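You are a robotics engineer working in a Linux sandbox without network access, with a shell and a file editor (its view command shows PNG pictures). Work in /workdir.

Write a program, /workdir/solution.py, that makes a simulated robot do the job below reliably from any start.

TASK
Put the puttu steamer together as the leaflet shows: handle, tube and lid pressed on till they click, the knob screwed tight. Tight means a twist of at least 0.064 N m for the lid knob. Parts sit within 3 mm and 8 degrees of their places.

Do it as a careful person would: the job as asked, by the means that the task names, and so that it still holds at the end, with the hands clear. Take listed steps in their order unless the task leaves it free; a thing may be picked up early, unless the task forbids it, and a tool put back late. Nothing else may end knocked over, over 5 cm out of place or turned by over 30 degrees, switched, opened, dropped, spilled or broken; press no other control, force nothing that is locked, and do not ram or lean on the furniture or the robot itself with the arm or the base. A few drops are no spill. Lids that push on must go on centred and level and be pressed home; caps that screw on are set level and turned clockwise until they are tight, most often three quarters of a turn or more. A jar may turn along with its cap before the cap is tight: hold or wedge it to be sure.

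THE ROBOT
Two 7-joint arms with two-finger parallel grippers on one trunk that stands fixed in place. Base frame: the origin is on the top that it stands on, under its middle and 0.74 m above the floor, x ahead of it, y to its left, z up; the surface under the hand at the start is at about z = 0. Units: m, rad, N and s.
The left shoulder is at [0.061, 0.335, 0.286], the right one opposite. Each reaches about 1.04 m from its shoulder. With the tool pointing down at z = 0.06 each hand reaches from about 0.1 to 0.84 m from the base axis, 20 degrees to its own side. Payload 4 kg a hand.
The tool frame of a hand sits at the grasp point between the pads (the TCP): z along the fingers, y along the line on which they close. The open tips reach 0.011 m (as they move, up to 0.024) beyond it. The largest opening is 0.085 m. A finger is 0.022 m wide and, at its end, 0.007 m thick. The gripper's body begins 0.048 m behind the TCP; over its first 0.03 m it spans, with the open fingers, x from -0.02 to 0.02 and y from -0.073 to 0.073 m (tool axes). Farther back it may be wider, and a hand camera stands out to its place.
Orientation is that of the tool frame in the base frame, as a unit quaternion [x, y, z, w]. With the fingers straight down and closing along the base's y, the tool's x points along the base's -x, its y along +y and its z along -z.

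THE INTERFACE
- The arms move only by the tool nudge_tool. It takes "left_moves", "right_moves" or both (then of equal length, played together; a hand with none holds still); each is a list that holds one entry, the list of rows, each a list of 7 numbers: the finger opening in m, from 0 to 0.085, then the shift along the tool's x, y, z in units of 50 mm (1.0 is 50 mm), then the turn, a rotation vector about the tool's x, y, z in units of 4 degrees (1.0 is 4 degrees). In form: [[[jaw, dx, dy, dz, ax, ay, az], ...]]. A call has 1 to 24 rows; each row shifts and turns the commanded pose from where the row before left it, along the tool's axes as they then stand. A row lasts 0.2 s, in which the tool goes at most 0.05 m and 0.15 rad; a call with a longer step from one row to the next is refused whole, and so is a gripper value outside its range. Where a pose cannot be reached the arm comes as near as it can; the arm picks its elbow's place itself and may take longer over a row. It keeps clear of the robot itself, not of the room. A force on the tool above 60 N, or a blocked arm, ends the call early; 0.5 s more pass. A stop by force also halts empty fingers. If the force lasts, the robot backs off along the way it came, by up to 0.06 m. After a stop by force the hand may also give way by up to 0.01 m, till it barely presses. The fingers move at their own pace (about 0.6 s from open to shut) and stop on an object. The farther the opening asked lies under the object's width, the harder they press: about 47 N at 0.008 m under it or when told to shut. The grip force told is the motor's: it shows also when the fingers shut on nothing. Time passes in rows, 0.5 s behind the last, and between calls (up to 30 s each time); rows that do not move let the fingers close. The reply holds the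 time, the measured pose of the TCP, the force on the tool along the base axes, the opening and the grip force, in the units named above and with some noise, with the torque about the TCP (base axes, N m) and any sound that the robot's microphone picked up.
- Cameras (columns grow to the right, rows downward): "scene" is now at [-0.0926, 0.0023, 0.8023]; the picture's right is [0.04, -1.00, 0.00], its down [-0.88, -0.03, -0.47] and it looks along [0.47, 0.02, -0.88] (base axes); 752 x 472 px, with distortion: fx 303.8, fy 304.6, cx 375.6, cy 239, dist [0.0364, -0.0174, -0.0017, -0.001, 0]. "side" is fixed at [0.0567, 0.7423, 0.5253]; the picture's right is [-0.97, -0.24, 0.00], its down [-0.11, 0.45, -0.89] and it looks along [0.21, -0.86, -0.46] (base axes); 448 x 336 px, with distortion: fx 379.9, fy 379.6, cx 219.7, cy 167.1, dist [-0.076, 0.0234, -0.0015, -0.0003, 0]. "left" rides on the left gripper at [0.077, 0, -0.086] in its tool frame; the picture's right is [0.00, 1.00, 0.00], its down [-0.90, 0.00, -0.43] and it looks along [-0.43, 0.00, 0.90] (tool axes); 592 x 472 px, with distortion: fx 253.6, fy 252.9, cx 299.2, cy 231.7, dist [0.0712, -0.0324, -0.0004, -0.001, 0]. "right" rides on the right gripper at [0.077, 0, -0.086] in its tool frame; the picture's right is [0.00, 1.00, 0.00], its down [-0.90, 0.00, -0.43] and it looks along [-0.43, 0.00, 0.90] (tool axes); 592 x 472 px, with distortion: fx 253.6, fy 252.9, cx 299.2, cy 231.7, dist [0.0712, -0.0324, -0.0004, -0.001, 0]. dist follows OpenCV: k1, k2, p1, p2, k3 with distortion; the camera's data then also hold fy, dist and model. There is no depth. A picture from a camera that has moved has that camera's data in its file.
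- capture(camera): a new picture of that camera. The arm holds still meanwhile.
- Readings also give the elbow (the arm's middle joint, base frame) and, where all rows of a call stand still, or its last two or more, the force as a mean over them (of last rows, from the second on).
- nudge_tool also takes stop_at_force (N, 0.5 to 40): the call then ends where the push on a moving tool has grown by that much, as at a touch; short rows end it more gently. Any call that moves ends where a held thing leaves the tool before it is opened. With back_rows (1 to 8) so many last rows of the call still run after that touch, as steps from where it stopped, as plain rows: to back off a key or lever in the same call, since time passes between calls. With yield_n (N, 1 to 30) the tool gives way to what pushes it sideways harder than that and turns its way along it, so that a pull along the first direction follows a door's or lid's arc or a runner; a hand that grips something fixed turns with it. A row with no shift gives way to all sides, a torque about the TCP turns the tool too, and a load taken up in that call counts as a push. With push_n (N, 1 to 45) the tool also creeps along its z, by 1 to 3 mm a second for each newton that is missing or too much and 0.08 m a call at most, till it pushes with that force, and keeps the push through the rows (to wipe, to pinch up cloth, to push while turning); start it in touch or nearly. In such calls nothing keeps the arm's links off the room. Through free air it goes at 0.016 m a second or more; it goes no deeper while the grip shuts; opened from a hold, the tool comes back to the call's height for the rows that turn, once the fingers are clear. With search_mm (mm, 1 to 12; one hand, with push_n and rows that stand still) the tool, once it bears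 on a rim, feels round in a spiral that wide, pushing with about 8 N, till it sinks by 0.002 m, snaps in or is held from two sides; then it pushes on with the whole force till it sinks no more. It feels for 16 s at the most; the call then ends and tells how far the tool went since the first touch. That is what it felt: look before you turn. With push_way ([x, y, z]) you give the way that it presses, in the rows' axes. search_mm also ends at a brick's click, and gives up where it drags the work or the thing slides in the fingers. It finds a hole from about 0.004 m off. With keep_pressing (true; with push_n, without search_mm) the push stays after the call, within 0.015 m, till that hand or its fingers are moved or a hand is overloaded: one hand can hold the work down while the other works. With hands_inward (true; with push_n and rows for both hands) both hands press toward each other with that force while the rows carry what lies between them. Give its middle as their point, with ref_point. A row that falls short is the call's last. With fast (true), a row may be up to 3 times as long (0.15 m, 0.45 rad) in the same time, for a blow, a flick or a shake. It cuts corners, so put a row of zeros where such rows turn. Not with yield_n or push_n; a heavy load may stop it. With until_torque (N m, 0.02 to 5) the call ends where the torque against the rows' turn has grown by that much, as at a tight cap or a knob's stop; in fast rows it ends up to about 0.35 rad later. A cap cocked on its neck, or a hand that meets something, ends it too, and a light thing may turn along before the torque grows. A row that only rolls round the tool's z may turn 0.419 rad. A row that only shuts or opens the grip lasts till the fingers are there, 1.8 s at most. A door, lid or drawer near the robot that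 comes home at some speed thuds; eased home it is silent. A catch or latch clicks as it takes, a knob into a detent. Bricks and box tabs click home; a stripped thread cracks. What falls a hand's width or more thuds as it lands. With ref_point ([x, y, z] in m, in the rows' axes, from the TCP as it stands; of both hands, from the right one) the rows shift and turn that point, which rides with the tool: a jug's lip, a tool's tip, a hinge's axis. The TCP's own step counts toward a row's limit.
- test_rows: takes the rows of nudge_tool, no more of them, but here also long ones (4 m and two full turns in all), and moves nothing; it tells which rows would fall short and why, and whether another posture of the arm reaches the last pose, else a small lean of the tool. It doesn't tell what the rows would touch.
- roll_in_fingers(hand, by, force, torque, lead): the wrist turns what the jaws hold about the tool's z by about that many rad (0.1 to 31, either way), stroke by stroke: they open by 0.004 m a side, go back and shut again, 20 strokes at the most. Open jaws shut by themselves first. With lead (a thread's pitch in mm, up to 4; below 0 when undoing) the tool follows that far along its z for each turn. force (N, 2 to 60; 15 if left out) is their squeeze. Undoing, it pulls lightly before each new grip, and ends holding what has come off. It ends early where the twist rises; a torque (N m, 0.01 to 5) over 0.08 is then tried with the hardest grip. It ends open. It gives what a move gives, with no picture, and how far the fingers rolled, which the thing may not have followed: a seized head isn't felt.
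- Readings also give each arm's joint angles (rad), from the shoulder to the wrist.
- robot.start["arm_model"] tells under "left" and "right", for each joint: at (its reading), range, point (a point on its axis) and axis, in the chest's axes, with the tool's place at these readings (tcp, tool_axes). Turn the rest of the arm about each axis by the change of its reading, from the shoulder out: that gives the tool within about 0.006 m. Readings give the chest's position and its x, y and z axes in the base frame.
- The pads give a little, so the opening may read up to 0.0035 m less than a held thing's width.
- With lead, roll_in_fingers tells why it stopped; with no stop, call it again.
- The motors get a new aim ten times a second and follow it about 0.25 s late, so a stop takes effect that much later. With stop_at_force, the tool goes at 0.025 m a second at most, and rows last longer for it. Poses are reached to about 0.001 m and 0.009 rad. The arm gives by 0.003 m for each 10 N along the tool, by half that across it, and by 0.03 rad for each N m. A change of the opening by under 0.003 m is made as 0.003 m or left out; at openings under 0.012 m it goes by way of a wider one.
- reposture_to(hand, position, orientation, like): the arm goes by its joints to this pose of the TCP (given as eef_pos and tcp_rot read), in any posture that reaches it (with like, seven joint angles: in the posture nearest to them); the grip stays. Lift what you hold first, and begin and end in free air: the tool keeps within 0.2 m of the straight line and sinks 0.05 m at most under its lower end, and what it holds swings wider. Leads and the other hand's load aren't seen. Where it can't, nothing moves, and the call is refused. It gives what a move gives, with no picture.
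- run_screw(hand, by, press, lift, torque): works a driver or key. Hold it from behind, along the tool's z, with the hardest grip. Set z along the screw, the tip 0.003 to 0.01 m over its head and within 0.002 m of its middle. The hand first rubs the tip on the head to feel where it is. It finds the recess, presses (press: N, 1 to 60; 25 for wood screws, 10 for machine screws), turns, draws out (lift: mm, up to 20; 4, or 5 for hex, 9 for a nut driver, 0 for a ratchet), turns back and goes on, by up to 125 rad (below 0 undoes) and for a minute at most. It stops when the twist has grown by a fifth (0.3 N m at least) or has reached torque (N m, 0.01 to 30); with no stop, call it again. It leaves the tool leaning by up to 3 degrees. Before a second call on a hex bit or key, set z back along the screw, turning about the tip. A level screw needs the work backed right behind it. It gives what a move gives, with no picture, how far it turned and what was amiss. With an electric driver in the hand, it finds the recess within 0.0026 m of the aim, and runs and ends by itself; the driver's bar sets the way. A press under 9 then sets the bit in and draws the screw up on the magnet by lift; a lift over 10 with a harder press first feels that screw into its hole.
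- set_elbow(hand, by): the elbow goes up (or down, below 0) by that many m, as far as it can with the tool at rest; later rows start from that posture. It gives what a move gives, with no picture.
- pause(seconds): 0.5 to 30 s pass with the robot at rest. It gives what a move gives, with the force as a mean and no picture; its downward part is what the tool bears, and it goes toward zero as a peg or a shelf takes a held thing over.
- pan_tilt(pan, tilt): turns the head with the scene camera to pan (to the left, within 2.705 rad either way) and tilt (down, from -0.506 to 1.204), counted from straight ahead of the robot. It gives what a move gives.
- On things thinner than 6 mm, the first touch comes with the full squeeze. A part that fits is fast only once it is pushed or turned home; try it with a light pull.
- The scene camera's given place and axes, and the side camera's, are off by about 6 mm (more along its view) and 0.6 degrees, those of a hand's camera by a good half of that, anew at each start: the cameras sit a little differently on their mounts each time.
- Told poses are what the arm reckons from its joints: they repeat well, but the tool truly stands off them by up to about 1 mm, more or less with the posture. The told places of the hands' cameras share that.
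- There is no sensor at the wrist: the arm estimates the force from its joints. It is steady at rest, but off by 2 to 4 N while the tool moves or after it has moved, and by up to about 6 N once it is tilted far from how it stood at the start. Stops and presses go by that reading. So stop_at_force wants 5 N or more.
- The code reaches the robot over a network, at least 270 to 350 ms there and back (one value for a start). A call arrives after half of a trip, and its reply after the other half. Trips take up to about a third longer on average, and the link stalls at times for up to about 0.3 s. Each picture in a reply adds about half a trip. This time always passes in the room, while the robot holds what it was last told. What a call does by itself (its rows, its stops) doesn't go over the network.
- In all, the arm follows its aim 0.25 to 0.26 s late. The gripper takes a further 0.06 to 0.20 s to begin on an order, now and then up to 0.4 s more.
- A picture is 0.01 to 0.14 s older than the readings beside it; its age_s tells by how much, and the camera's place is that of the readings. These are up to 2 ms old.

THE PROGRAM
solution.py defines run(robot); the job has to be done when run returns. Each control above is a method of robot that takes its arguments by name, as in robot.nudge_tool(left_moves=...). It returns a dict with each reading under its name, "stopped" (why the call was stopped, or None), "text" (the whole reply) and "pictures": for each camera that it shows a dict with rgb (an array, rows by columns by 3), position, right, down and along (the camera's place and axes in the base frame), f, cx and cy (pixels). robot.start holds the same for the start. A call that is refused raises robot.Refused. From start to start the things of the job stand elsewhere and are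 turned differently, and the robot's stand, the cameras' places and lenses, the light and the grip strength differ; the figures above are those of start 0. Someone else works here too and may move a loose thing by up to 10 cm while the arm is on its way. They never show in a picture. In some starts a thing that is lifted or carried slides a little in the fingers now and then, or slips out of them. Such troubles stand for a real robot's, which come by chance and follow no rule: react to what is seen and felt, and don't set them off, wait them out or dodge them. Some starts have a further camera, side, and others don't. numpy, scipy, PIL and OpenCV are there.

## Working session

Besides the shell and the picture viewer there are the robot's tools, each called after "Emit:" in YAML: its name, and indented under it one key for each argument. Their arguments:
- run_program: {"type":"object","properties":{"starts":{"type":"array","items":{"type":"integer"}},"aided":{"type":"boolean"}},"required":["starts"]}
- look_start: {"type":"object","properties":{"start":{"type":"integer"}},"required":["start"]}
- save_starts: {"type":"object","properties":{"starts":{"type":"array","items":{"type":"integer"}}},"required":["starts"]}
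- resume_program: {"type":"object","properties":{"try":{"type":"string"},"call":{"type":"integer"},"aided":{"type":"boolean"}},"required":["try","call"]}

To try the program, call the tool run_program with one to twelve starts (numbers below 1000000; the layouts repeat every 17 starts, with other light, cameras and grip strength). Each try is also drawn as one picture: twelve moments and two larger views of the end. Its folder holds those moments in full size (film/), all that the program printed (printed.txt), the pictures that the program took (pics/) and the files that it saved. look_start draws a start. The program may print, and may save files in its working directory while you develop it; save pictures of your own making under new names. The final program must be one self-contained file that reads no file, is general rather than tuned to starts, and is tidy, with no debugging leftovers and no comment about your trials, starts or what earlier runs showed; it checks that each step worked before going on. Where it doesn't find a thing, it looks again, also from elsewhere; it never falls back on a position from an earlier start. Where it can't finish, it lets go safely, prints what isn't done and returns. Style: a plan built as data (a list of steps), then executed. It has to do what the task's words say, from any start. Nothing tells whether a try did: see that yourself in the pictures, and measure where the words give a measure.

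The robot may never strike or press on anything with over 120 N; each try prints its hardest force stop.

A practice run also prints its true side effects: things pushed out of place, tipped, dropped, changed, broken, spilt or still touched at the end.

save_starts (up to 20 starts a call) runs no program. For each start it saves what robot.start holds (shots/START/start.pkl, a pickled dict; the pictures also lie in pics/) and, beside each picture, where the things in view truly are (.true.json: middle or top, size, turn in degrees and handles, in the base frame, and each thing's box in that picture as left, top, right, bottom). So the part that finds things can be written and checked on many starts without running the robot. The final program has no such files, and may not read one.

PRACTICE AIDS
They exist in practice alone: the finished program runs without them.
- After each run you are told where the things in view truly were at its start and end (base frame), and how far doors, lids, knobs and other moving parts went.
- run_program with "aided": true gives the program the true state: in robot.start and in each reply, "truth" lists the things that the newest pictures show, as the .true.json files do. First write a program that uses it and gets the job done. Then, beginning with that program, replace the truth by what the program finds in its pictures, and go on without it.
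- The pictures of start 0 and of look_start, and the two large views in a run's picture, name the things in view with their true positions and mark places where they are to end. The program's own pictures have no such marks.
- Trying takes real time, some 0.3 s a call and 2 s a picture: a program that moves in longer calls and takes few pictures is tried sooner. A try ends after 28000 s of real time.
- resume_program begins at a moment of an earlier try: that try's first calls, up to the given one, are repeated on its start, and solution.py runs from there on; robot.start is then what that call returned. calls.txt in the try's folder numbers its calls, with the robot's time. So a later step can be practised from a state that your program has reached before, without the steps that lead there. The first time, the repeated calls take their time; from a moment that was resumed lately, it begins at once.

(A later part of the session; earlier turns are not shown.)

```bash
cd /workdir; cat src/d_kin.py src/e_hand.py src/f_room.py src/g_arm.py
```

```text
# ---------------------------------------------------------------- the arms' kinematics

def about(axis, angles):
    """Rotation matrices about one axis for an array of angles."""
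    K = np.array([[0, -axis[2], axis[1]], [axis[2], 0, -axis[0]], [-axis[1], axis[0], 0]])
    return np.eye(3) + np.sin(angles)[:, None, None] * K + (1 - np.cos(angles))[:, None, None] * (K @ K)


def wrap(a):
    return (a + np.pi) % (2 * np.pi) - np.pi


class Chain:
    """A seven-joint arm whose joints turn about z and y in turn when it stands upright."""

    def __init__(self, model, chest):
        self.points = apply(chest, model["point"])
        self.axes = unit(np.array(model["axis"]) @ chest[:3, :3].T)
        self.tool = chest @ pose(model["tcp"], frame(model["tool_axes"][2], model["tool_axes"][0]))
        self.low, self.high = np.array(model["range"]).T
        points, axes, tool = self.forward(-np.array([model["at"]]))
        self.points, self.axes, self.tool = points[0], axes[0], tool[0]
        self.signs = np.sign([axis @ (Y if k % 2 else Z) for k, axis in enumerate(self.axes)])
        self.shoulder = np.r_[self.points[0, :2], self.points[1, 2]]
        self.upper, self.lower, self.hand = np.diff(np.r_[self.points[1::2, 2], self.tool[2, 3]])

    def forward(self, q):
        """Joint places, joint axes and the tool's pose for each row of joint angles."""
        R, p = np.tile(np.eye(3), (len(q), 1, 1)), np.zeros((len(q), 3))
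        points, axes = [], []
        for k in range(7):
            points.append(R @ self.points[k] + p)
            axes.append(R @ self.axes[k])
            R = R @ about(self.axes[k], q[:, k])
            p = points[-1] - R @ self.points[k]
        tool = np.tile(np.eye(4), (len(q), 1, 1))
        tool[:, :3, :3], tool[:, :3, 3] = R @ self.tool[:3, :3], R @ self.tool[:3, 3] + p
        return np.stack(points, 1), np.stack(axes, 1), tool

    def settle(self, q, goals, rounds=5):
        """The postures nearest to q that reach the goals, and which of them do."""
        for k in range(rounds + 1):
            points, axes, tool = self.forward(q)
            spin = 0.5 * np.cross(tool[:, :3, :3], goals[:, :3, :3], axis=1).sum(2)
            error = np.c_[goals[:, :3, 3] - tool[:, :3, 3], spin]
            if k == rounds:
                return q, abs(error).max(1) < 1e-3
            J = np.concatenate([np.cross(axes, tool[:, None, :3, 3] - points), axes], 2)
            step = J @ np.linalg.solve(J.transpose(0, 2, 1) @ J + 2e-5 * np.eye(6), error[..., None])
            q = q + np.clip(step[..., 0], -0.4, 0.4)

    def solve(self, goals, swivel, flip):
        """Postures for the goals, the elbow swung from its top by swivel, the wrist bent by flip's sign."""
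        reach = goals[:, :3, 3] - self.hand * goals[:, :3, 2] - self.shoulder
        d, way = np.linalg.norm(reach, axis=1), unit(reach)
        along = np.clip((self.upper ** 2 - self.lower ** 2 + d * d) / (2 * d), -self.upper, self.upper)
        top = unit(Z - way * way[:, 2:])
        out = top * np.cos(swivel)[:, None] + np.cross(way, top) * np.sin(swivel)[:, None]
        elbow = way * along[:, None] + out * np.sqrt(self.upper ** 2 - along ** 2)[:, None]
        u, w = unit(elbow), unit(reach - elbow)
        hinge = np.cross(out, way) * self.signs[3]
        R = np.stack([np.cross(hinge, u), hinge, u], 2)
        front = np.where(np.sum(u[:, :2] * way[:, :2], 1) > 0, 1, -1)
        bend = angle_between(u, w) * self.signs[3]
        wrist = (R @ about(Y, bend)).transpose(0, 2, 1) @ goals[:, :3, :3] @ self.tool[:3, :3].T
        q = np.column_stack([*self.euler(R, front * self.signs[3]), bend, *self.euler(wrist, flip)])
        q, ok = self.settle(q * self.signs, goals)
        return wrap(q), ok

    @staticmethod
    def euler(R, sign):
        return (np.arctan2(sign * R[:, 1, 2], sign * R[:, 0, 2]), sign * np.arccos(np.clip(R[:, 2, 2], -1, 1)),
                np.arctan2(sign * R[:, 2, 1], -sign * R[:, 2, 0]))

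    def slack(self, q):
        """How far each posture is from the nearest joint limit."""
        return np.minimum(q - self.low, self.high - q).min(-1)


# ---------------------------------------------------------------- the robot's bulk, as balls (x, y, z, radius)

WIDEST = 0.085
LENS = pose((0.077, 0, -0.086), frame((-0.43, 0, 0.90), Y))


def beads(a, b, count):
    return np.linspace(a, b, count, dtype=float)


def fingertip(opening):
    """How far the fingertips reach beyond the TCP at this opening."""
    return np.sqrt(0.06 ** 2 - (opening / 2 - 0.005) ** 2) - 0.0358


@functools.cache
def hand_balls(opening):
    """The gripper with its camera and the wrist's last link, in the tool's axes."""
    s, tip = opening / 2 / MM, fingertip(opening) / MM
    swung = np.arctan2(tip + 32, s - 5) - np.arctan2(43, 37.5)
    knee = (30.6 + 31.7 * np.cos(swung - 0.12), -83 + 31.7 * np.sin(swung - 0.12))
    finger = [[(x, s + y, tip, 0) for x in (-11, -5.5, 0, 5.5, 11) for y in (0, 7)]]
    for x in (-7.5, 0, 7.5):
        finger.append(beads((x, s + 3.5, tip - 3.5, 3.5), (x, s + 3.5, tip - 33, 3.5), 6))
    for side in (-1, 1):
        finger += [beads((2 * side, s + 7, tip - 21, 6), (5 * side, s + 15, tip - 44, 9), 3),
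                   beads((13 * side, s + 8, tip - 45, 7), (13 * side, 13, -72, 7), 5),
                   beads((7 * side, s + 25, tip - 51, 8), (7 * side, *knee, 9), 5)]
    finger = np.vstack(finger)
    body = [[(x, y, -67, 15) for x in (-14, 14) for y in (-14, 0, 14)],
            [(0, y, -80, 23) for y in (-22, 22)], beads((0, 0, -100, 41), (0, 0, -255, 42), 6),
            [(-44, y, z, 15) for y in (-8, 8) for z in (-86, -104)], beads((40, 0, -102, 9), (65, 0, -102, 9), 3),
            beads((80, 0, -93, 19), (86, 0, -105, 19), 2), [(54, y, -146, 21) for y in (-32, -11, 11, 32)]]
    return np.vstack([finger, finger * (1, -1, 1, 1), *body]) * MM


def arm_balls(joints):
    """The upper arm and the forearm, from the joints' places of each posture."""
    shoulder, elbow, wrist = joints[:, 1, None], joints[:, 3, None], joints[:, 5, None]
    centres = np.concatenate([shoulder + np.linspace(0.2, 1, 7)[:, None] * (elbow - shoulder),
                              elbow + np.linspace(1 / 6, 1, 6)[:, None] * (wrist - elbow)], 1)
    radii = np.array([66, 66, 62, 62, 62, 66, 68, 62, 55, 48, 46, 54, 58]) * MM
    return np.concatenate([centres, np.broadcast_to(radii[:, None], (len(joints), len(radii), 1))], 2)


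def carried(tools, balls):
    """Balls given in the tool's axes, for each of the tool's poses."""
    centres = balls[:, :3] @ tools[:, :3, :3].transpose(0, 2, 1) + tools[:, None, :3, 3]
    return np.concatenate([centres, np.broadcast_to(balls[:, 3:], (len(tools), len(balls), 1))], 2)


def bundles(balls):
    """Larger balls that each hold a group of neighbours, and the group of each given ball."""
    return split_up(np.ascontiguousarray(balls).tobytes())


@functools.lru_cache(64)
def split_up(data):
    balls = np.frombuffer(data).reshape(-1, 4)
    hulls, groups, waiting = [], np.zeros(len(balls), int), [np.arange(len(balls))]
    while waiting:
        members = waiting.pop()
        centres, radii = balls[members, :3], balls[members, 3]
        low, high = centres.min(0), centres.max(0)
        size = (length(centres - (low + high) / 2) + radii).max()
        if size < max(0.05, 1.3 * radii.max()) or len(members) < 6:
            groups[members] = len(hulls)
            hulls.append(np.r_[(low + high) / 2, size])
        else:
            lower = (centres < (low + high) / 2)[:, np.argmax(high - low)]
            waiting += [members[lower], members[~lower]]
    return np.array(hulls), groups


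def foot_balls(chain):
    return beads((*chain.shoulder[:2], 0.03, 0.056), (*chain.shoulder, 0.066), 7)


MAST = np.vstack([[(0, 0, 0.03, 0.06), (0.035, 0, 0.12, 0.045), (-0.08, 0, 0.82, 0.11)],
                  beads((-0.01, 0, 0.1, 0.045), (-0.06, 0, 0.75, 0.045), 14)])


# ---------------------------------------------------------------- what is known of the room

class Trouble(Exception):
    """Something went wrong that a fresh attempt may mend."""


class Room:
    """The table's bounds and the poses of what stands on it."""

    DEPTH, SHELF_DEPTH, SHELF_HEIGHT = 0.8, 0.37, 0.77

    def __init__(self):
        self.back, self.right, self.left = 0.62, -0.55, 0.6
        self.boards = []
        self.poses = {}
        self.mounted = {}
        self.steamer = SHAPES["pot"]

    bounds = property(lambda self: np.array([(self.back - self.DEPTH, self.right), (self.back, self.left)]))

    def mount(self, name, place):
        """Count a part to the steamer, at a place in the pot's axes, or (with None) no longer."""
        self.poses.pop(name, None)
        self.mounted.pop(name, None)
        if place is not None:
            self.mounted[name] = place
        self.steamer = Shape(SHAPES["pot"], *(Moved(SHAPES[n], T) for n, T in self.mounted.items()))

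    def shape(self, name):
        return self.steamer if name == "pot" else SHAPES[name]

    def things(self, but=()):
        named = [*self.poses.items(), *(("board", T) for T in self.boards)]
        return [(name, self.shape(name), T) for name, T in named if name not in but]

    def solids(self, but=()):
        """The shapes and poses of the things that may hide a part."""
        return [(shape, T) for _, shape, T in self.things((*but, "board", "leaflet"))]

    def centre(self, name):
        return apply(self.poses[name], self.shape(name).centre)

    def seat(self, name, height):
        """The pose of a part on the line along which it goes on, at a height over the table."""
        return self.poses["pot"] @ pose((SEATS[name].out, 0, height))

    def clearance(self, balls, but=(), floor=0.0):
        """How far each ball is from the table, the walls, the wall shelf and the things (0.05 m at most)."""
        (x, y, z), r = np.moveaxis(balls[..., :3], -1, 0), balls[..., 3]
        shelf = np.maximum(self.back - self.SHELF_DEPTH - x, self.SHELF_HEIGHT - z)
        d = np.minimum.reduce([z - floor, self.back - x, y - self.right, self.left - y, shelf]) - r
        for name, shape, T in self.things(but):
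            near = length(balls[..., :3] - apply(T, shape.centre)) - r < shape.radius + 0.05
            if near.any():
                off = shape.distance(apply(inverse(T), balls[near][:, :3])) - r[near]
                d[near] = np.minimum(d[near], off - (10 * MM if name == "leaflet" else 0))
        return np.minimum(d, 0.05)


def apart(balls, others):
    """How far each ball is from the other balls (0.05 m at most)."""
    def gaps(a, b):
        return cdist(a[:, :3], b[:, :3]) - a[:, 3:] - b[:, 3]

    flat, (hulls, groups) = balls.reshape(-1, 4), bundles(others)
    near, d = gaps(flat, hulls) < 0.05, np.full(len(flat), 0.05)
    for k in np.flatnonzero(near.any(0)):
        d[near[:, k]] = np.minimum(d[near[:, k]], gaps(flat[near[:, k]], others[groups == k]).min(1))
    return d.reshape(balls.shape[:-1])


# ---------------------------------------------------------------- moving the arms

class Dropped(Trouble):
    """The held part left the fingers."""


ROOMY = 0.02
HEADROOM = 0.05

Load = namedtuple("Load", "name place grasp")
Reach = namedtuple("Reach", "cost q")
Option = namedtuple("Option", "cost arm grasp q stages")


class Arm:
    """One arm: its readings, what it holds, and moves that keep clear of the room and the other arm."""

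    SWIVELS = (0.0, 0.35, -0.35, 0.7, -0.7, 1.1, -1.1)

    def __init__(self, rig, hand):
        self.rig, self.room, self.hand = rig, rig.room, hand
        start = rig.robot.start
        self.chain = Chain(start["arm_model"][hand], pose(start["chest position"], np.array(start["chest axes"]).T))
        self.side = np.sign(self.chain.shoulder[1])
        self.jaw, self.load, self.claim = WIDEST, None, None
        rest = pose((0.30, self.side * 0.37, 0.33), frame(-Z, heading(self.side * 30 * DEG)))
        self.rest = self.chain.solve(rest[None], np.zeros(1), np.ones(1))[0][0]

    other = property(lambda self: next(a for a in self.rig.arms if a is not self))
    q = property(lambda self: np.array(self.reading("joint angles")))
    tool = property(lambda self: pose(self.reading("eef_pos"), Rotation.from_quat(self.reading("tcp_rot")).as_matrix()))
    width = property(lambda self: self.reading("gripper_width"))
    held = property(lambda self: self.tool @ self.load.place)

    def reading(self, name):
        return self.rig.readings[f"{self.hand}_{name}"]

    def bulk(self, loaded=True):
        """The hand's balls in the tool's axes, with what it holds."""
        balls = hand_balls(round(self.width, 3))
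        if self.load is None or not loaded:
            return balls
        skin = apply(self.load.place, SHAPES[self.load.name].skin(12 * MM))
        return np.vstack([balls, np.c_[skin, np.full(len(skin), 2 * MM)]])

    def balls(self, q=None, bulk=None):
        """All of the arm's balls in the base's axes, as it stands or in another posture."""
        joints, _, tools = self.chain.forward((self.q if q is None else q)[None])
        hand = carried(self.tool[None] if q is None else tools, self.bulk() if bulk is None else bulk)
        return np.vstack([arm_balls(joints)[0], hand[0]])

    def sweep(self, q, stages, bulk):
        """The balls that the arm takes up as it goes on from a posture through these poses."""
        postures = itertools.accumulate(stages, lambda q, T: self.chain.settle(q[None], T[None])[0][0], initial=q)
        return np.vstack([self.balls(q, bulk) for q in postures])

    def obstacles(self, as_it_stands=False):
        """The rest of the robot; the other arm is taken to be at rest unless it has claimed a space."""
        other = self.other
        taken = other.balls() if as_it_stands else other.balls(other.rest) if other.claim is None else other.claim
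        return np.vstack([self.rig.fixed, taken])

    def clearance(self, balls, obstacles, but=(), floor=HEADROOM):
        return np.minimum(self.room.clearance(balls, but, floor), apart(balls, obstacles))

    def link_room(self, joints, tools, obstacles):
        """The clearance of the upper arm and the forearm, also from the hand."""
        links = arm_balls(joints)
        palm = tools[:, None, :3, 3] - tools[:, None, :3, 2] * np.array([0.02, 0.09, 0.16])[:, None]
        fold = (length(palm[:, :, None] - links[:, None, :6, :3]) - 0.15).min((1, 2))
        return np.minimum(self.clearance(links[:, 2:], obstacles, floor=0).min(1), fold)

    def hand_room(self, tools, bulk, obstacles, but=(), floor=HEADROOM):
        """The clearance of the hand's bulk at each pose, told up to a little over what counts as roomy."""
        hulls, groups = bundles(bulk)
        near = (self.clearance(carried(tools, hulls), obstacles, but, floor) < 1.5 * ROOMY)[:, groups]
        clear = np.full(near.shape, 1.5 * ROOMY)
        if near.any():
            clear[near] = self.clearance(carried(tools, bulk)[near], obstacles, but, floor)
        return np.minimum(clear.min(1), 1.5 * ROOMY)

    def raised(self, tools, bulk, obstacles):
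        """Each pose lifted into free air, or as near to that as it gets."""
        rises = shifted(tools[:, None], np.arange(0, 0.16, 0.02)[:, None] * Z)
        room = self.hand_room(rises.reshape(-1, 4, 4), bulk, obstacles).reshape(rises.shape[:2])
        return rises[np.arange(len(tools)), np.minimum(room, ROOMY).round(3).argmax(1)]

    def reach(self, goals, also=(), obstacles=None, since=None):
        """For each goal the cheapest posture that can go on through the poses in also, and its cost."""
        obstacles = self.obstacles() if obstacles is None else obstacles
        choices = np.array(list(itertools.product(range(len(goals)), self.SWIVELS, (1, -1)))).reshape(-1, 3)
        index = choices[:, 0].astype(int)
        q, ok = self.chain.solve(goals[index], choices[:, 1], choices[:, 2])
        worst = np.full(len(q), np.inf)
        going = q.copy()
        for stage in (goals, *also):
            live = np.flatnonzero(ok)
            going[live], there = self.chain.settle(going[live], stage[index[live]], 0 if stage is goals else 5)
            joints, _, tools = self.chain.forward(going[live])
            margin = np.minimum((self.chain.slack(going[live]) - 0.06) / 0.25,
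                                (self.link_room(joints, tools, obstacles) - ROOMY) / 0.03)
            ok[live] = there & (margin > 0) & (abs(going[live, 5]) > 0.15)
            worst[live] = np.minimum(worst[live], margin)
        way = abs(q - (self.q if since is None else since))
        cramped = np.clip(0.25 - self.chain.forward(q)[0][:, 5, 0], 0, None) + 0.1 * np.clip(abs(q[:, 4]) - 1.6, 0, None)
        cost = (0.5 * way.max(1) + 0.1 * way.sum(1) + 0.8 * choices[:, 1] ** 2 + 8 * cramped
                + 2 * np.clip(1 - worst, 0, 1))
        cost = np.where(ok, cost, np.inf).reshape(len(goals), 2 * len(self.SWIVELS))
        return Reach(cost.min(1), q[cost.argmin(1) + cost.shape[1] * np.arange(len(goals))])

    def options(self, grasp, tools, lift, but=(), leaving=False, since=None):
        """The ways to come to one of these poses with open fingers and rise from it, or the reverse; best first."""
        obstacles, opened = self.obstacles(), hand_balls(grasp.opening)
        for bulk, back in ((opened, 0), (hand_balls(grasp.width), 0), (opened, 0.015), (opened, 0.035)):
            tools = tools[self.hand_room(backed(tools, back), bulk, obstacles, but, 0) > 0.8 * MM]
        if not len(tools):
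            return []
        narrow = np.clip(1 - self.hand_room(tools, opened, obstacles, (*but, "board"), -1) / 0.015, 0, 1)
        before = backed(tools, 0.05)
        stages = [self.raised(before, opened, obstacles), before, tools, shifted(tools, lift * Z)][::-1 if leaving else 1]
        reach = self.reach(stages[0], stages[1:], obstacles, since)
        cost = grasp.cost + reach.cost + 4 * narrow
        return [Option(cost[k], self, grasp, reach.q[k], [stage[k] for stage in stages])
                for k in np.argsort(cost) if np.isfinite(cost[k])]

    def route(self, goal):
        """Postures that lead from here to the goal through free air, or None."""
        bulk, obstacles = self.bulk(), self.obstacles(True)

        def room(q):
            joints, _, tools = self.chain.forward(q)
            return np.minimum(self.link_room(joints, tools, obstacles), self.hand_room(tools, bulk, obstacles))

        ends = np.array([self.q, goal])
        at_ends = room(ends)
        if at_ends[1] < 0:
            return None

        def free(a, b):
            q = np.linspace(a, b, 2 + int(abs(b - a) @ (25, 25, 20, 20, 15, 15, 5)))
            needed = np.clip(at_ends - 2 * MM + 0.05 * abs(q[:, None] - ends).max(2), None, ROOMY).min(1)
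            return (room(q[::4]) > needed[::4]).all() and (room(q) > needed).all()

        tools = self.chain.forward(ends)[2]
        hints = [self.chain.settle(ends, shifted(tools, lift * Z))[0] for lift in (0.06, 0.14, 0.24)]
        return connect(*ends, free, hints, (self.chain.low + 0.08, self.chain.high - 0.08), self.rig.dice)

    def travel(self, goal, onward=()):
        """Go by the joints to a posture, if there is a way; the other arm makes room, also for the onward poses."""
        other = self.other
        if other.claim is None and apart(self.sweep(goal, onward, self.bulk()), other.balls()).min() < 0.05:
            other.park()
        return self.follow(self.route(goal)) or (other.claim is None and other.park() and self.follow(self.route(goal)))

    def park(self):
        """Go to rest at the side; tells whether the arm moved."""
        return abs(self.q - self.rest).max() > 0.05 and self.follow(self.route(self.rest))

    def follow(self, route):
        for a, b in itertools.pairwise(route or ()):
            for q in np.linspace(a, b, 2 + int(abs(b - a).max() / 0.9))[1:]:
                self.swing_to(q)
        return route is not None

    def swing_to(self, q, splits=2):
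        T = self.chain.forward(q[None])[2][0]
        try:
            self.call("reposture_to", hand=self.hand, position=T[:3, 3].tolist(), like=q.tolist(),
                      orientation=Rotation.from_matrix(T[:3, :3]).as_quat().tolist())
        except self.rig.robot.Refused as refusal:
            if not splits:
                raise Trouble(f"the {self.hand} arm refuses a move: {refusal}")
            self.swing_to((self.q + q) / 2, splits - 1)
            self.swing_to(q, splits - 1)

    def move(self, goal, step=0.02, still=0, **options):
        """Take the tool straight to a pose; tells whether a touch ended the move."""
        start = self.tool
        distance, angle = gap(start, goal)
        count = int(max(1, np.ceil(distance / step), np.ceil(angle / 0.1)))
        poses = [between(start, goal, k / count) for k in range(count + 1)]
        steps = [untwist(inverse(a) @ b) for a, b in itertools.pairwise(poses)] + [np.zeros(6)] * still
        rows = [[float(self.jaw), *(v[:3] / 0.05).tolist(), *(v[3:] / (4 * DEG)).tolist()] for v in steps]
        return any(self.call("nudge_tool", **{f"{self.hand}_moves": [rows[k:k + 24]]}, **options)
                   for k in range(0, len(rows), 24))

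    def place(self, goal):
        """Take the tool to a pose in free air as exactly as the arm can."""
        for _ in range(3):
            distance, angle = gap(self.tool, goal)
            if distance < 0.4 * MM and angle < 0.3 * DEG:
                return
            self.move(goal, 0.01, still=1)

    def feel(self, goal, step=MM, force=6):
        """Move gently to a pose; tells whether a touch came first."""
        return self.move(goal, step, stop_at_force=force)

    def push(self, force, **options):
        """Press straight down."""
        self.move(self.tool, still=3, push_n=force, push_way=(-self.tool[2, :3]).tolist(), **options)

    def ease(self):
        """Take back what the arm gives under a downward push."""
        if self.reading("ft_force")[2] > 6:
            self.move(shifted(self.tool, 0.25 * MM * self.reading("ft_force")[2] * Z))

    def grip(self, opening):
        self.jaw = opening
        self.move(self.tool)

    def release(self, opening):
        self.ease()
        self.load = None
        self.grip(opening)

    def withdraw(self):
        """Leave a tight spot: an empty hand backs away along its fingers, then the hand rises into free air."""
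        obstacles, self.claim = self.obstacles(True), None
        if self.load is None and self.hand_room(self.tool[None], self.bulk(), obstacles)[0] < ROOMY / 2:
            self.move(backed(self.tool, 0.05))
        for _ in range(2):
            free = self.raised(self.tool[None], self.bulk(), obstacles)[0]
            if gap(self.tool, free)[0] > MM:
                self.move(free)

    def call(self, control, **arguments):
        """Run a control; tells whether it ended at a touch, and raises where it ended badly."""
        reply = self.rig.call(control, **arguments)
        stopped = reply["stopped"] or ""
        if self.load and ("left the tool" in stopped or self.width < 0.4 * self.load.grasp.width):
            name, self.load = self.load.name, None
            raise Dropped(f"the {name} left the fingers")
        faults = [key for key in reply if "out of reach" in key or "leant on" in key]
        touched = "changed by as much" in stopped
        if faults or (stopped and not touched and "left the tool" not in stopped):
            raise Trouble(f"the {self.hand} arm stopped: {stopped or faults[0]}")
        return touched


def connect(start, goal, free, hints, limits, dice):
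    """A free way between two postures: straight, by a pair of hinted postures, or where two random trees meet."""
    def shortened(way):
        if len(way) < 3:
            return way
        return way[:1] + shortened(way[next(k for k in range(len(way) - 1, 0, -1) if k == 1 or free(way[0], way[k])):])

    for way in ([start, goal], *([start, *np.clip(pair, *limits), goal] for pair in hints)):
        if all(free(a, b) for a, b in itertools.pairwise(way)):
            return shortened(way)
    trees = [[[start]], [[goal]]]
    for k in range(300):
        mine, theirs = trees[k % 2], trees[1 - k % 2]
        aim = np.clip(start + dice.random() * (goal - start) + dice.normal(0, 0.3 + k / 300, 7), *limits)
        branch = min(mine, key=lambda way: length(way[-1] - aim))
        tip = branch[-1] + (aim - branch[-1]) * min(1, dice.uniform(0.15, 0.9) / length(aim - branch[-1]))
        if not free(branch[-1], tip):
            continue
        mine.append(branch + [tip])
        meet = min(theirs, key=lambda way: length(way[-1] - tip))
        if free(tip, meet[-1]):
            return shortened((mine[-1] + meet[::-1])[::1 if k % 2 == 0 else -1])
    return None


class Rig:
    """The robot's two arms, its newest readings and the sounds that it has heard."""

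    def __init__(self, robot, room):
        self.robot, self.room = robot, room
        self.readings, self.sounds = dict(robot.start), []
        self.dice = np.random.default_rng(0)
        self.arms = [Arm(self, hand) for hand in HANDS]
        self.fixed = np.vstack([MAST, *(foot_balls(arm.chain) for arm in self.arms)])

    def call(self, control, **arguments):
        reply = getattr(self.robot, control)(**arguments)
        self.readings.update(reply)
        if reply.get("heard"):
            self.sounds.append(str(reply["heard"]))
        return reply
```

```bash
cd /workdir; cat src/h_view.py src/i_fit.py src/j_search.py
```

```text
# ---------------------------------------------------------------- pictures

class View:
    """A picture with its camera's data and the robot's balls as they then stood."""

    def __init__(self, picture, camera, told, mounts, balls):
        self.camera, self.told, self.mounts = camera, told, mounts
        self.image = cv2.GaussianBlur(picture["rgb"].astype(np.float32), (0, 0), 0.6)
        self.size = np.array(self.image.shape[1::-1])
        self.focal = np.array([picture["f"], picture.get("fy", picture["f"])])
        self.centre = np.array([picture["cx"], picture["cy"]])
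        self.lens = np.array(picture.get("dist", np.zeros(5)), float)
        self.balls = balls[length(balls[:, :3] - apply(told, -5 * MM * Z)) > balls[:, 3] + 16 * MM]

    pose = property(lambda self: self.told @ self.mounts[self.camera])
    eye = property(lambda self: self.pose[:3, 3])

    def project(self, points, camera=None):
        """The pixels of these points; those far outside the field of view get pixels outside the picture."""
        p = apply(inverse(self.pose if camera is None else camera), points)
        x, y = np.moveaxis(p[..., :2] / np.maximum(p[..., 2:], 1e-4), -1, 0)
        r = np.minimum(x * x + y * y, 2.5)
        k1, k2, p1, p2, k3 = self.lens
        gain = 1 + r * (k1 + r * (k2 + r * k3))
        x, y = np.clip(x, -2, 2), np.clip(y, -2, 2)
        bent = (x * gain + 2 * p1 * x * y + p2 * (r + 2 * x * x), y * gain + p1 * (r + 2 * y * y) + 2 * p2 * x * y)
        return np.stack(bent, -1) * self.focal + self.centre

    def rays(self, pixels):
        K = np.array([[self.focal[0], 0, self.centre[0]], [0, self.focal[1], self.centre[1]], [0, 0, 1]])
        flat = cv2.undistortPoints(np.array(pixels, float).reshape(-1, 1, 2), K, self.lens).reshape(-1, 2)
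        return unit(np.c_[flat, np.ones(len(flat))] @ self.pose[:3, :3].T)

    def onto(self, pixels, height):
        """Where the rays through these pixels meet a level plane."""
        rays = self.rays(pixels)
        return self.eye + rays * (height - self.eye[2]) / np.minimum(rays[:, 2:], -0.02)

    def shows(self, points, border=4):
        """Which points are in the picture and not behind the robot."""
        pixels = self.project(points)
        inside = ((pixels > border) & (pixels < self.size - 1 - border)).all(-1)
        return inside & ~screened(points, self.eye, self.balls)

    @staticmethod
    def sample(layer, pixels, way=cv2.INTER_LINEAR, border=cv2.BORDER_CONSTANT):
        return cv2.remap(layer, np.ascontiguousarray(pixels, np.float32), None, way, borderMode=border)

    def contrast(self):
        """The change of colour from pixel to pixel that makes a clear edge."""
        grain = np.median(length(np.diff(self.image[::4], axis=1)))
        return max(0.1 * np.percentile(self.image[::4, ::4], 70), 5 * grain)

    def spread_out(self, measure):
        """A layer over the whole picture, from a measure taken at every third pixel."""
        pixels = np.stack(np.meshgrid(*(np.arange(1, side + 1, 3) for side in self.size)), -1)
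        coarse = np.float32(measure(pixels.reshape(-1, 2))).reshape(pixels.shape[:2])
        return cv2.resize(coarse, None, fx=3, fy=3)[:self.size[1], :self.size[0]]

    def unmasked(self):
        """One where the picture shows something other than the robot."""
        offsets = self.balls[:, :3] - self.eye
        cones = np.cos(np.arcsin(np.minimum((self.balls[:, 3] + 3 * MM) / length(offsets), 0.9)) + 0.015)
        axes = np.float32(unit(offsets) / cones[:, None]).T
        return self.spread_out(lambda pixels: (np.float32(self.rays(pixels)) @ axes).max(1) < 1)

    def within(self, low, high):
        """One where the picture looks onto the table's plane between two corners."""
        def inside(pixels):
            places = self.onto(pixels, 0)[:, :2]
            return ((places > low) & (places < high)).all(1)
        return self.spread_out(inside)

    def cover(self, shape, T):
        """One inside the rough outline of a shape."""
        layer = np.zeros(self.size[::-1], np.float32)
        for corners in shape.corners:
            hull = cv2.convexHull(np.int32(np.round(self.project(apply(T, corners)))))
            cv2.fillConvexPoly(layer, hull, 1)
            cv2.polylines(layer, [hull], True, 1, 4)
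        return layer

    def finishes(self):
        """For each finish, how much each pixel looks like it; the table's green sets the white balance."""
        red, green, blue = np.moveaxis(np.log(cv2.GaussianBlur(self.image, (0, 0), 0.6) + 4), -1, 0)
        pink, warm, light = (red + blue) / 2 - green, (red - blue) / 2, (red + green + blue) / 3
        table = (self.unmasked * self.within((0, -0.55), (0.65, 0.6)) > 0.9) & (warm < 0.15)
        table = table & (pink < np.percentile(pink[table], 10) + 0.04) if table.sum() > 500 else pink < -0.08
        pink, warm = (layer - np.median(layer[table]) if table.any() else layer for layer in (pink, warm))
        cool, grey, red = 1 - ramp(warm, 0.13, 0.2), ramp(pink, 0.04, 0.09), pink + warm
        ground = (1 - cool * grey) * (1 - ramp(red, 0.43, 0.5)) * self.unmasked
        shade = blurred(ground * light, 24) + 0.02 * np.average(light, weights=ground + 1e-6)
        light = light - shade / (blurred(ground, 24) + 0.02)
        orange = ramp(red + 0.25 * np.minimum(light, 0), 0.46, 0.58)
        brown = ramp(red - 0.1 * light, 0.46, 0.54) * np.maximum(ramp(-light, 0.05, 0.35), orange)
        found = {"table": cool * (1 - grey), "orange": orange, "brown": brown * (1 - 0.4 * orange),
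                 "board": (1 - cool) * (1 - brown) * ramp(light, -1.0, -0.6), "paper": cool * grey,
                 "steel": cool * grey * (0.5 + 0.5 * ramp(light, -0.7, -0.3)),
                 "black": np.maximum(cool * grey * ramp(-light, 0.0, 0.35),
                                     ramp(-light, 0.8, 1.2) * (1 - ramp(red, 0.38, 0.48)))}
        return {name: np.float32(layer) for name, layer in found.items()}


def ramp(x, low, high):
    return np.clip((x - low) / (high - low), 0, 1)


def blurred(layer, width):
    small = cv2.resize(np.float32(layer), None, fx=0.25, fy=0.25, interpolation=cv2.INTER_AREA)
    return cv2.resize(cv2.GaussianBlur(small, (0, 0), width / 4), layer.shape[::-1])


def screened(points, eye, balls, margin=1.5 * MM):
    """Which points have one of the balls between them and the eye."""
    centres, way = balls[:, :3] - eye, points - eye
    along = np.clip(unit(way) @ centres.T, 0, length(way)[:, None])
    off = np.sum(centres ** 2, 1) - 2 * along * (unit(way) @ centres.T) + along ** 2
    return (off < (balls[:, 3] + margin) ** 2).any(1)


# ---------------------------------------------------------------- fitting shapes to the edges in pictures

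LOOSE = np.array([0.02] * 3 + [0.4] * 3)
UPRIGHT = np.array([0.02, 0.02, 0.2 * MM, 0.1 * DEG, 0.1 * DEG, 0.4])
GRIPPED = np.array([4 * MM, MM, 4 * MM, 0.5 * DEG, 8 * DEG, DEG])
SHAKE = np.array([0.4 * MM] * 3 + [0.1 * DEG] * 3)
MOUNTING = np.array([4 * MM] * 3 + [0.6 * DEG] * 3)

Edges = namedtuple("Edges", "points ways spacing")
Trace = namedtuple("Trace", "points slopes misses clarity")


class Body:
    """A shape at a supposed pose, with how far it may be off (shifts, then turns, along the given axes)."""

    def __init__(self, shape, T, spread=LOOSE, axes=np.eye(3)):
        self.shape, self.T, self.spread, self.axes = shape, T, spread, axes
        self.moved = np.zeros(6)
        self.evidence, self.support, self.weakest, self.likeness, self.lead = 0.0, 0.0, 0.0, 1.0, np.inf

    centre = property(lambda self: apply(self.T, self.shape.centre))
    likely = property(lambda self: self.support > 0.22 and self.likeness > 0.25)
    plain = property(lambda self: self.support > 0.3 and self.weakest > 0.18 and self.likeness > 0.25)
    sure = property(lambda self: self.plain and self.support > 0.4)

    def shift(self, step):
        middle = pose(self.centre, self.axes)
        self.T = middle @ twist(step) @ inverse(middle) @ self.T
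        self.moved += step

    def edges(self, view, others):
        """The edges that this view should show, in the shape's own axes."""
        eye = apply(inverse(self.T), view.eye)
        pixel = length(eye - self.shape.centre) / view.focal[0]
        pitch = MM * 1.5 ** np.ceil(np.log(max(2.5 * pixel, self.shape.radius / 40) / MM) / np.log(1.5))
        points, ways, normals = self.shape.edges(eye, pitch)
        keep = np.flatnonzero(~self.shape.hides(points + 0.5 * MM * normals, eye))
        keep = keep[view.shows(apply(self.T, points[keep]))]
        for shape, T in others:
            back = inverse(T)
            keep = keep[~shape.hides(apply(back @ self.T, points[keep] + 0.7 * MM * normals[keep]), apply(back, view.eye))]
        return Edges(points[keep], ways[keep], pitch / pixel)


def trace(view, camera, T, edges, reach):
    """Pair each edge point with an edge of the picture within reach (pixels), measured across it."""
    points, ways = apply(T, edges.points), edges.ways @ T[:3, :3].T
    pixels = view.project(points, camera)
    along = view.project(points + 0.1 * MM * ways, camera) - pixels
    across = unit(along[:, ::-1] * (-1, 1))
    slopes = np.column_stack([np.sum((view.project(points + 0.1 * MM * axis, camera) - pixels) * across, 1)
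                              for axis in np.eye(3)]) / (0.1 * MM)
    steps = np.arange(-reach - 1, reach + 1.1, 0.5)
    line = pixels[:, None] + across[:, None] * steps[:, None]
    colours = sum(view.sample(view.image, line + k * unit(along)[:, None], cv2.INTER_CUBIC, cv2.BORDER_REPLICATE)
                  for k in (-1, 0, 1)) / 3
    change = length(colours[:, 2:] - colours[:, :-2]) / view.contrast
    before, here, after = change[:, :-2], change[:, 1:-1], change[:, 2:]
    peaks = (here >= before) & (here > after) & (here > 0.25)
    merit = peaks * np.sqrt(np.minimum(here, 3)) * np.exp(-2 * (steps[2:-2] / reach) ** 2)
    best = np.arange(len(points)), merit.argmax(1)
    a, b, c = before[best], here[best], after[best]
    misses = steps[2:-2][best[1]] + 0.25 * (a - c) / np.minimum(a - 2 * b + c, -1e-6)
    seen_side_on = np.minimum(length(along) / (0.1 * MM) / np.maximum(length(slopes), 1e-6), 1)
    return Trace(points, slopes, misses * peaks[best], np.minimum(b, 1) * peaks[best] * seen_side_on)


def leverage(t, centre, axes):
    """How far the traced points cross their edges for shifts along these axes and turns about the centre."""
    return np.c_[t.slopes @ axes, np.cross(t.points - centre, t.slopes) @ axes]


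def fit(bodies, views, others=(), reaches=(6, 5, 4, 3, 2, 2), calibrate=False):
    """Move the bodies (and, to calibrate, the cameras' mounts) till their edges lie on the pictures' edges."""
    cameras = sorted({view.camera for view in views}) if calibrate else []
    first_shake, first_mount = len(bodies), len(bodies) + len(views)
    spread = np.array([body.spread for body in bodies] + [SHAKE] * len(views) + [MOUNTING] * len(cameras))
    shakes, pairs = np.zeros((len(views), 6)), list(itertools.product(range(len(bodies)), range(len(views))))
    for turn_number, reach in enumerate(reaches):
        if turn_number % 3 == 0:
            edges = {(i, j): bodies[i].edges(views[j], [*others, *((b.shape, b.T) for b in bodies if b is not bodies[i])])
                     for i, j in pairs}
            edges = {pair: found for pair, found in edges.items() if len(found.points)}
        if not edges:
            return
        traces, rows = [], []
        for (i, j), found in edges.items():
            camera = views[j].pose @ twist(shakes[j])
            traces.append(t := trace(views[j], camera, bodies[i].T, found, reach))
            rows.append(J := np.zeros((len(t.points), len(spread), 6)))
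            J[:, i] = leverage(t, bodies[i].centre, bodies[i].axes)
            J[:, first_shake + j] = -leverage(t, camera[:3, 3], camera[:3, :3])
            if calibrate:
                J[:, first_mount + cameras.index(views[j].camera)] = J[:, first_shake + j]
        J = np.vstack(rows).reshape(-1, spread.size) * spread.ravel()
        misses, clarity = (np.concatenate([getattr(t, name) for t in traces]) for name in ("misses", "clarity"))
        mounts = [untwist(views[0].mounts[camera]) for camera in cameras]
        so_far = (np.vstack([*(body.moved for body in bodies), *shakes, *mounts]) / spread).ravel()
        step = np.zeros(spread.size)
        for width in np.geomspace(reach, max(reach / 4, 0.5), 5):
            weights = clarity / (1 + ((misses - J @ step) / width) ** 2) ** 2
            stiffness = (J.T * weights) @ J + np.eye(spread.size)
            step = np.linalg.solve(stiffness, J.T @ (weights * misses) - so_far)
        hits = clarity * np.exp(-((misses - J @ step) / 0.7) ** 2)
        step = step.reshape(-1, 6) * spread
        for body, d in zip(bodies, step):
            body.shift(d)
        shakes += step[first_shake:first_mount]
        for camera, d in zip(cameras, step[first_mount:]):
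            views[0].mounts[camera] = views[0].mounts[camera] @ twist(d)
    hits = dict(zip(edges, np.split(hits, np.cumsum([len(t.points) for t in traces]))))
    for i, body in enumerate(bodies):
        mine = [(hits[i, j], edges[i, j].spacing) for j in range(len(views)) if (i, j) in edges]
        body.support = sum(h.sum() for h, _ in mine) / max(sum(len(h) for h, _ in mine), 20)
        body.weakest = min((h.mean() for h, _ in mine if len(h) > 25), default=body.support)
        body.evidence = sum((h - 0.3).sum() * spacing for h, spacing in mine)


def best_fit(bodies, views, others=()):
    """Of several guesses at one thing, the one that ends up fitting best."""
    for body in bodies:
        fit([body], views, others)
    return max(bodies, key=lambda body: body.evidence, default=None)


# ---------------------------------------------------------------- finding things in pictures

def measure_table(room, view):
    """Set the table's bounds from where its green ends in the scene camera's picture."""
    xs, ys = np.arange(0, 1.0, 5 * MM), np.arange(-1.1, 1.1, 5 * MM)
    grid = np.stack([*np.meshgrid(xs, ys, indexing="ij"), np.zeros((len(xs), len(ys)))], -1)
    green = np.uint8(view.sample(view.finishes["table"] * view.unmasked, view.project(grid)) > 0.5)
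    _, labels, sizes, _ = cv2.connectedComponentsWithStats(cv2.morphologyEx(green, cv2.MORPH_OPEN, np.ones((5, 5))))
    green = (labels > 0) & (sizes[labels, cv2.CC_STAT_AREA] > 400)
    if green.sum() < 8000:
        raise Trouble("the table does not show")
    room.back = xs[green.sum(1) > 25].max() - 0.01
    room.right, room.left = ys[green.sum(0) > 12][[0, -1]] + (0.01, -0.01)


def rivals(name, other):
    """Whether two things can look alike in colour."""
    return any({FINISHES[name], FINISHES[other]} <= alike for alike in ({"steel", "black"}, {"orange", "brown"}))


class Window:
    """A square of one view around a place, facing the camera, to be compared with a shape's silhouettes."""

    CELLS = 15

    def __init__(self, view, layer, centre, radius, reach):
        self.eye, self.cell = view.eye, radius / self.CELLS
        self.axes, self.depth = frame(centre - self.eye, view.pose[:3, 0]), length(centre - self.eye)
        self.inner = int(self.CELLS / np.sqrt(max(1 - (radius / self.depth) ** 2, 0.3))) + 4
        self.slide = int(1.2 * reach / self.cell) + 3
        steps = (np.arange(4 * (self.inner + self.slide) + 2) / 2 - 0.25 - self.inner - self.slide) * self.cell
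        plane = centre + np.stack(np.meshgrid(steps, steps), -1) @ self.axes[:, :2].T
        fine = view.sample(layer, view.project(plane))
        self.vote, self.say = cv2.split(cv2.resize(fine, None, fx=0.5, fy=0.5, interpolation=cv2.INTER_AREA))
        self.weight = min(1, radius * view.focal[0] / self.depth / 20)

    def cells(self, points):
        p = (points - self.eye) @ self.axes
        return p[..., :2] * (self.depth / self.cell) / np.maximum(p[..., 2:], 0.01)

    def compare(self, skin, centre, places):
        """The vote for the shape with this skin if moved from the centre to each place, and how much of it shows."""
        side = 2 * self.inner + 1
        dots = np.clip(np.round(self.cells(skin + centre) - self.cells(centre) + self.inner), 0, side - 1).astype(int)
        inside = np.zeros((side, side), np.float32)
        inside[dots[:, 1], dots[:, 0]] = 1
        inside = cv2.morphologyEx(inside, cv2.MORPH_CLOSE, np.ones((3, 3)))
        halo = cv2.dilate(inside, cv2.getStructuringElement(cv2.MORPH_ELLIPSE, (7, 7))) - inside
        inside, halo = inside / inside.sum(), 0.8 * halo / max(halo.sum(), 1)
        maps = np.dstack([cv2.matchTemplate(self.vote, inside - halo, cv2.TM_CCORR),
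                          cv2.matchTemplate(self.say, inside, cv2.TM_CCORR)])
        return self.weight * View.sample(maps, self.cells(places) + self.slide)


class Search:
    """The search for one thing in some views: by its colour, then by its silhouette, then by its edges."""

    def __init__(self, room, name, views, shunned=()):
        self.room, self.name, self.views, self.shape = room, name, views, room.shape(name)
        self.shunned = np.reshape(shunned, (-1, 3))
        self.known = room.things(but=(name, "board") if name != "board" else ())
        self.layers = [self.clues(view) for view in views]

    def clues(self, view):
        """Two layers: where the view shows the thing's colour, and where it can tell."""
        usable = view.unmasked * view.within(*(self.room.bounds + [(0.1, 0.02), (-0.02, -0.02)]))
        for other, shape, T in self.known:
            if other in STANDING or self.name == "board" or rivals(self.name, other):
                usable = usable * (1 - view.cover(shape, T))
        return np.dstack([usable * view.finishes[FINISHES[self.name]], usable])

    def vacant(self, places):
        """Which places neither other things nor earlier misses rule out."""
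        free = (length(places[..., None, :2] - self.shunned[:, :2]) > 0.02).all(-1)
        for _, shape, T in () if self.name == "board" else self.known:
            free &= shape.distance(apply(inverse(T), places)) > 9 * MM
        return free

    def spots(self, count=5):
        """The places on the table where most of the thing's colour shows."""
        cell, size = 4 * MM, self.shape.radius
        axes = [np.arange(low, high, cell) for low, high in self.room.bounds.T]
        grid = np.stack(np.meshgrid(*axes, [min(self.shape.centre[2], 0.05) + 8 * MM], indexing="ij"), -1)[:, :, 0]
        vote, say = np.moveaxis(sum(view.sample(layer, view.project(grid))
                                    for view, layer in zip(self.views, self.layers)), -1, 0)
        share = cv2.GaussianBlur(vote / (say + 0.5), (0, 0), 0.5 * size / cell)
        found = []
        while len(found) < count and share.max() > 0.03:
            found.append(grid[np.unravel_index(share.argmax(), share.shape)])
            share[length(grid - found[-1]) < max(1.5 * size, 0.04)] = 0
        return found

    def poses(self, centre, reach, aloft=False):
        """(Score, pose) for each way of lying at its best place near the centre, the best first."""
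        shape = self.shape
        windows = [Window(view, layer, centre, shape.radius, reach) for view, layer in zip(self.views, self.layers)]
        windows = [window for window in windows if window.say.mean() > 0.05]
        steps = np.arange(-reach, reach + 1e-6, max(shape.radius / Window.CELLS / 1.5, reach / 20))
        lifts = steps[::3] if aloft else (0,) if self.name in STANDING else (0, 5 * MM, 10 * MM)
        offsets = np.stack(np.meshgrid(steps, steps, lifts, indexing="ij"), -1).reshape(len(steps), -1, 3)
        vacant = aloft or self.vacant(centre + offsets)
        points, found = shape.skin(round(shape.radius / 11, 4)) - shape.centre, []
        for R in WAYS_TO_LIE[self.name] if windows else ():
            skin = points @ R.T
            rest = centre if aloft else np.r_[centre[:2], -skin[:, 2].min()]
            vote, say = np.moveaxis(sum(window.compare(skin, rest, rest + offsets) for window in windows), -1, 0)
            score = vacant * vote / (say + 0.3 * max(window.weight for window in windows))
            best = np.unravel_index(score.argmax(), score.shape)
            found.append((score[best], pose(rest + offsets[best] - R @ shape.centre, R)))
        return sorted(found, key=lambda pair: -pair[0])

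    def find(self, near=None, reach=0.03, aloft=False):
        """The thing as it best fits the views, near a place or anywhere on the table; None if it does not show."""
        reach = max(reach, 0.6 * self.shape.radius)
        rough = [found[0] for place in (self.spots() if near is None else [near])
                 if (found := self.poses(place, reach, aloft))]
        if not rough:
            return None
        place = apply(max(rough, key=lambda pair: pair[0])[1], self.shape.centre)
        options, guesses = self.poses(place, 0.25 * self.shape.radius, aloft), []
        for score, T in options:
            if len(guesses) < 4 and score > max(0.15, options[0][0] - 0.2) and all(
                    swerve(self.name, T, guess.T) > 30 * DEG for guess in guesses):
                guesses.append(Body(self.shape, T, UPRIGHT if self.name in STANDING else LOOSE))
                guesses[-1].likeness = score
        best = best_fit(guesses, self.views, self.room.solids(but=(self.name,)))
        for guess in guesses:
            if swerve(self.name, guess.T, best.T) > 15 * DEG:
                best.lead = min(best.lead, best.evidence - guess.evidence)
        return best
```

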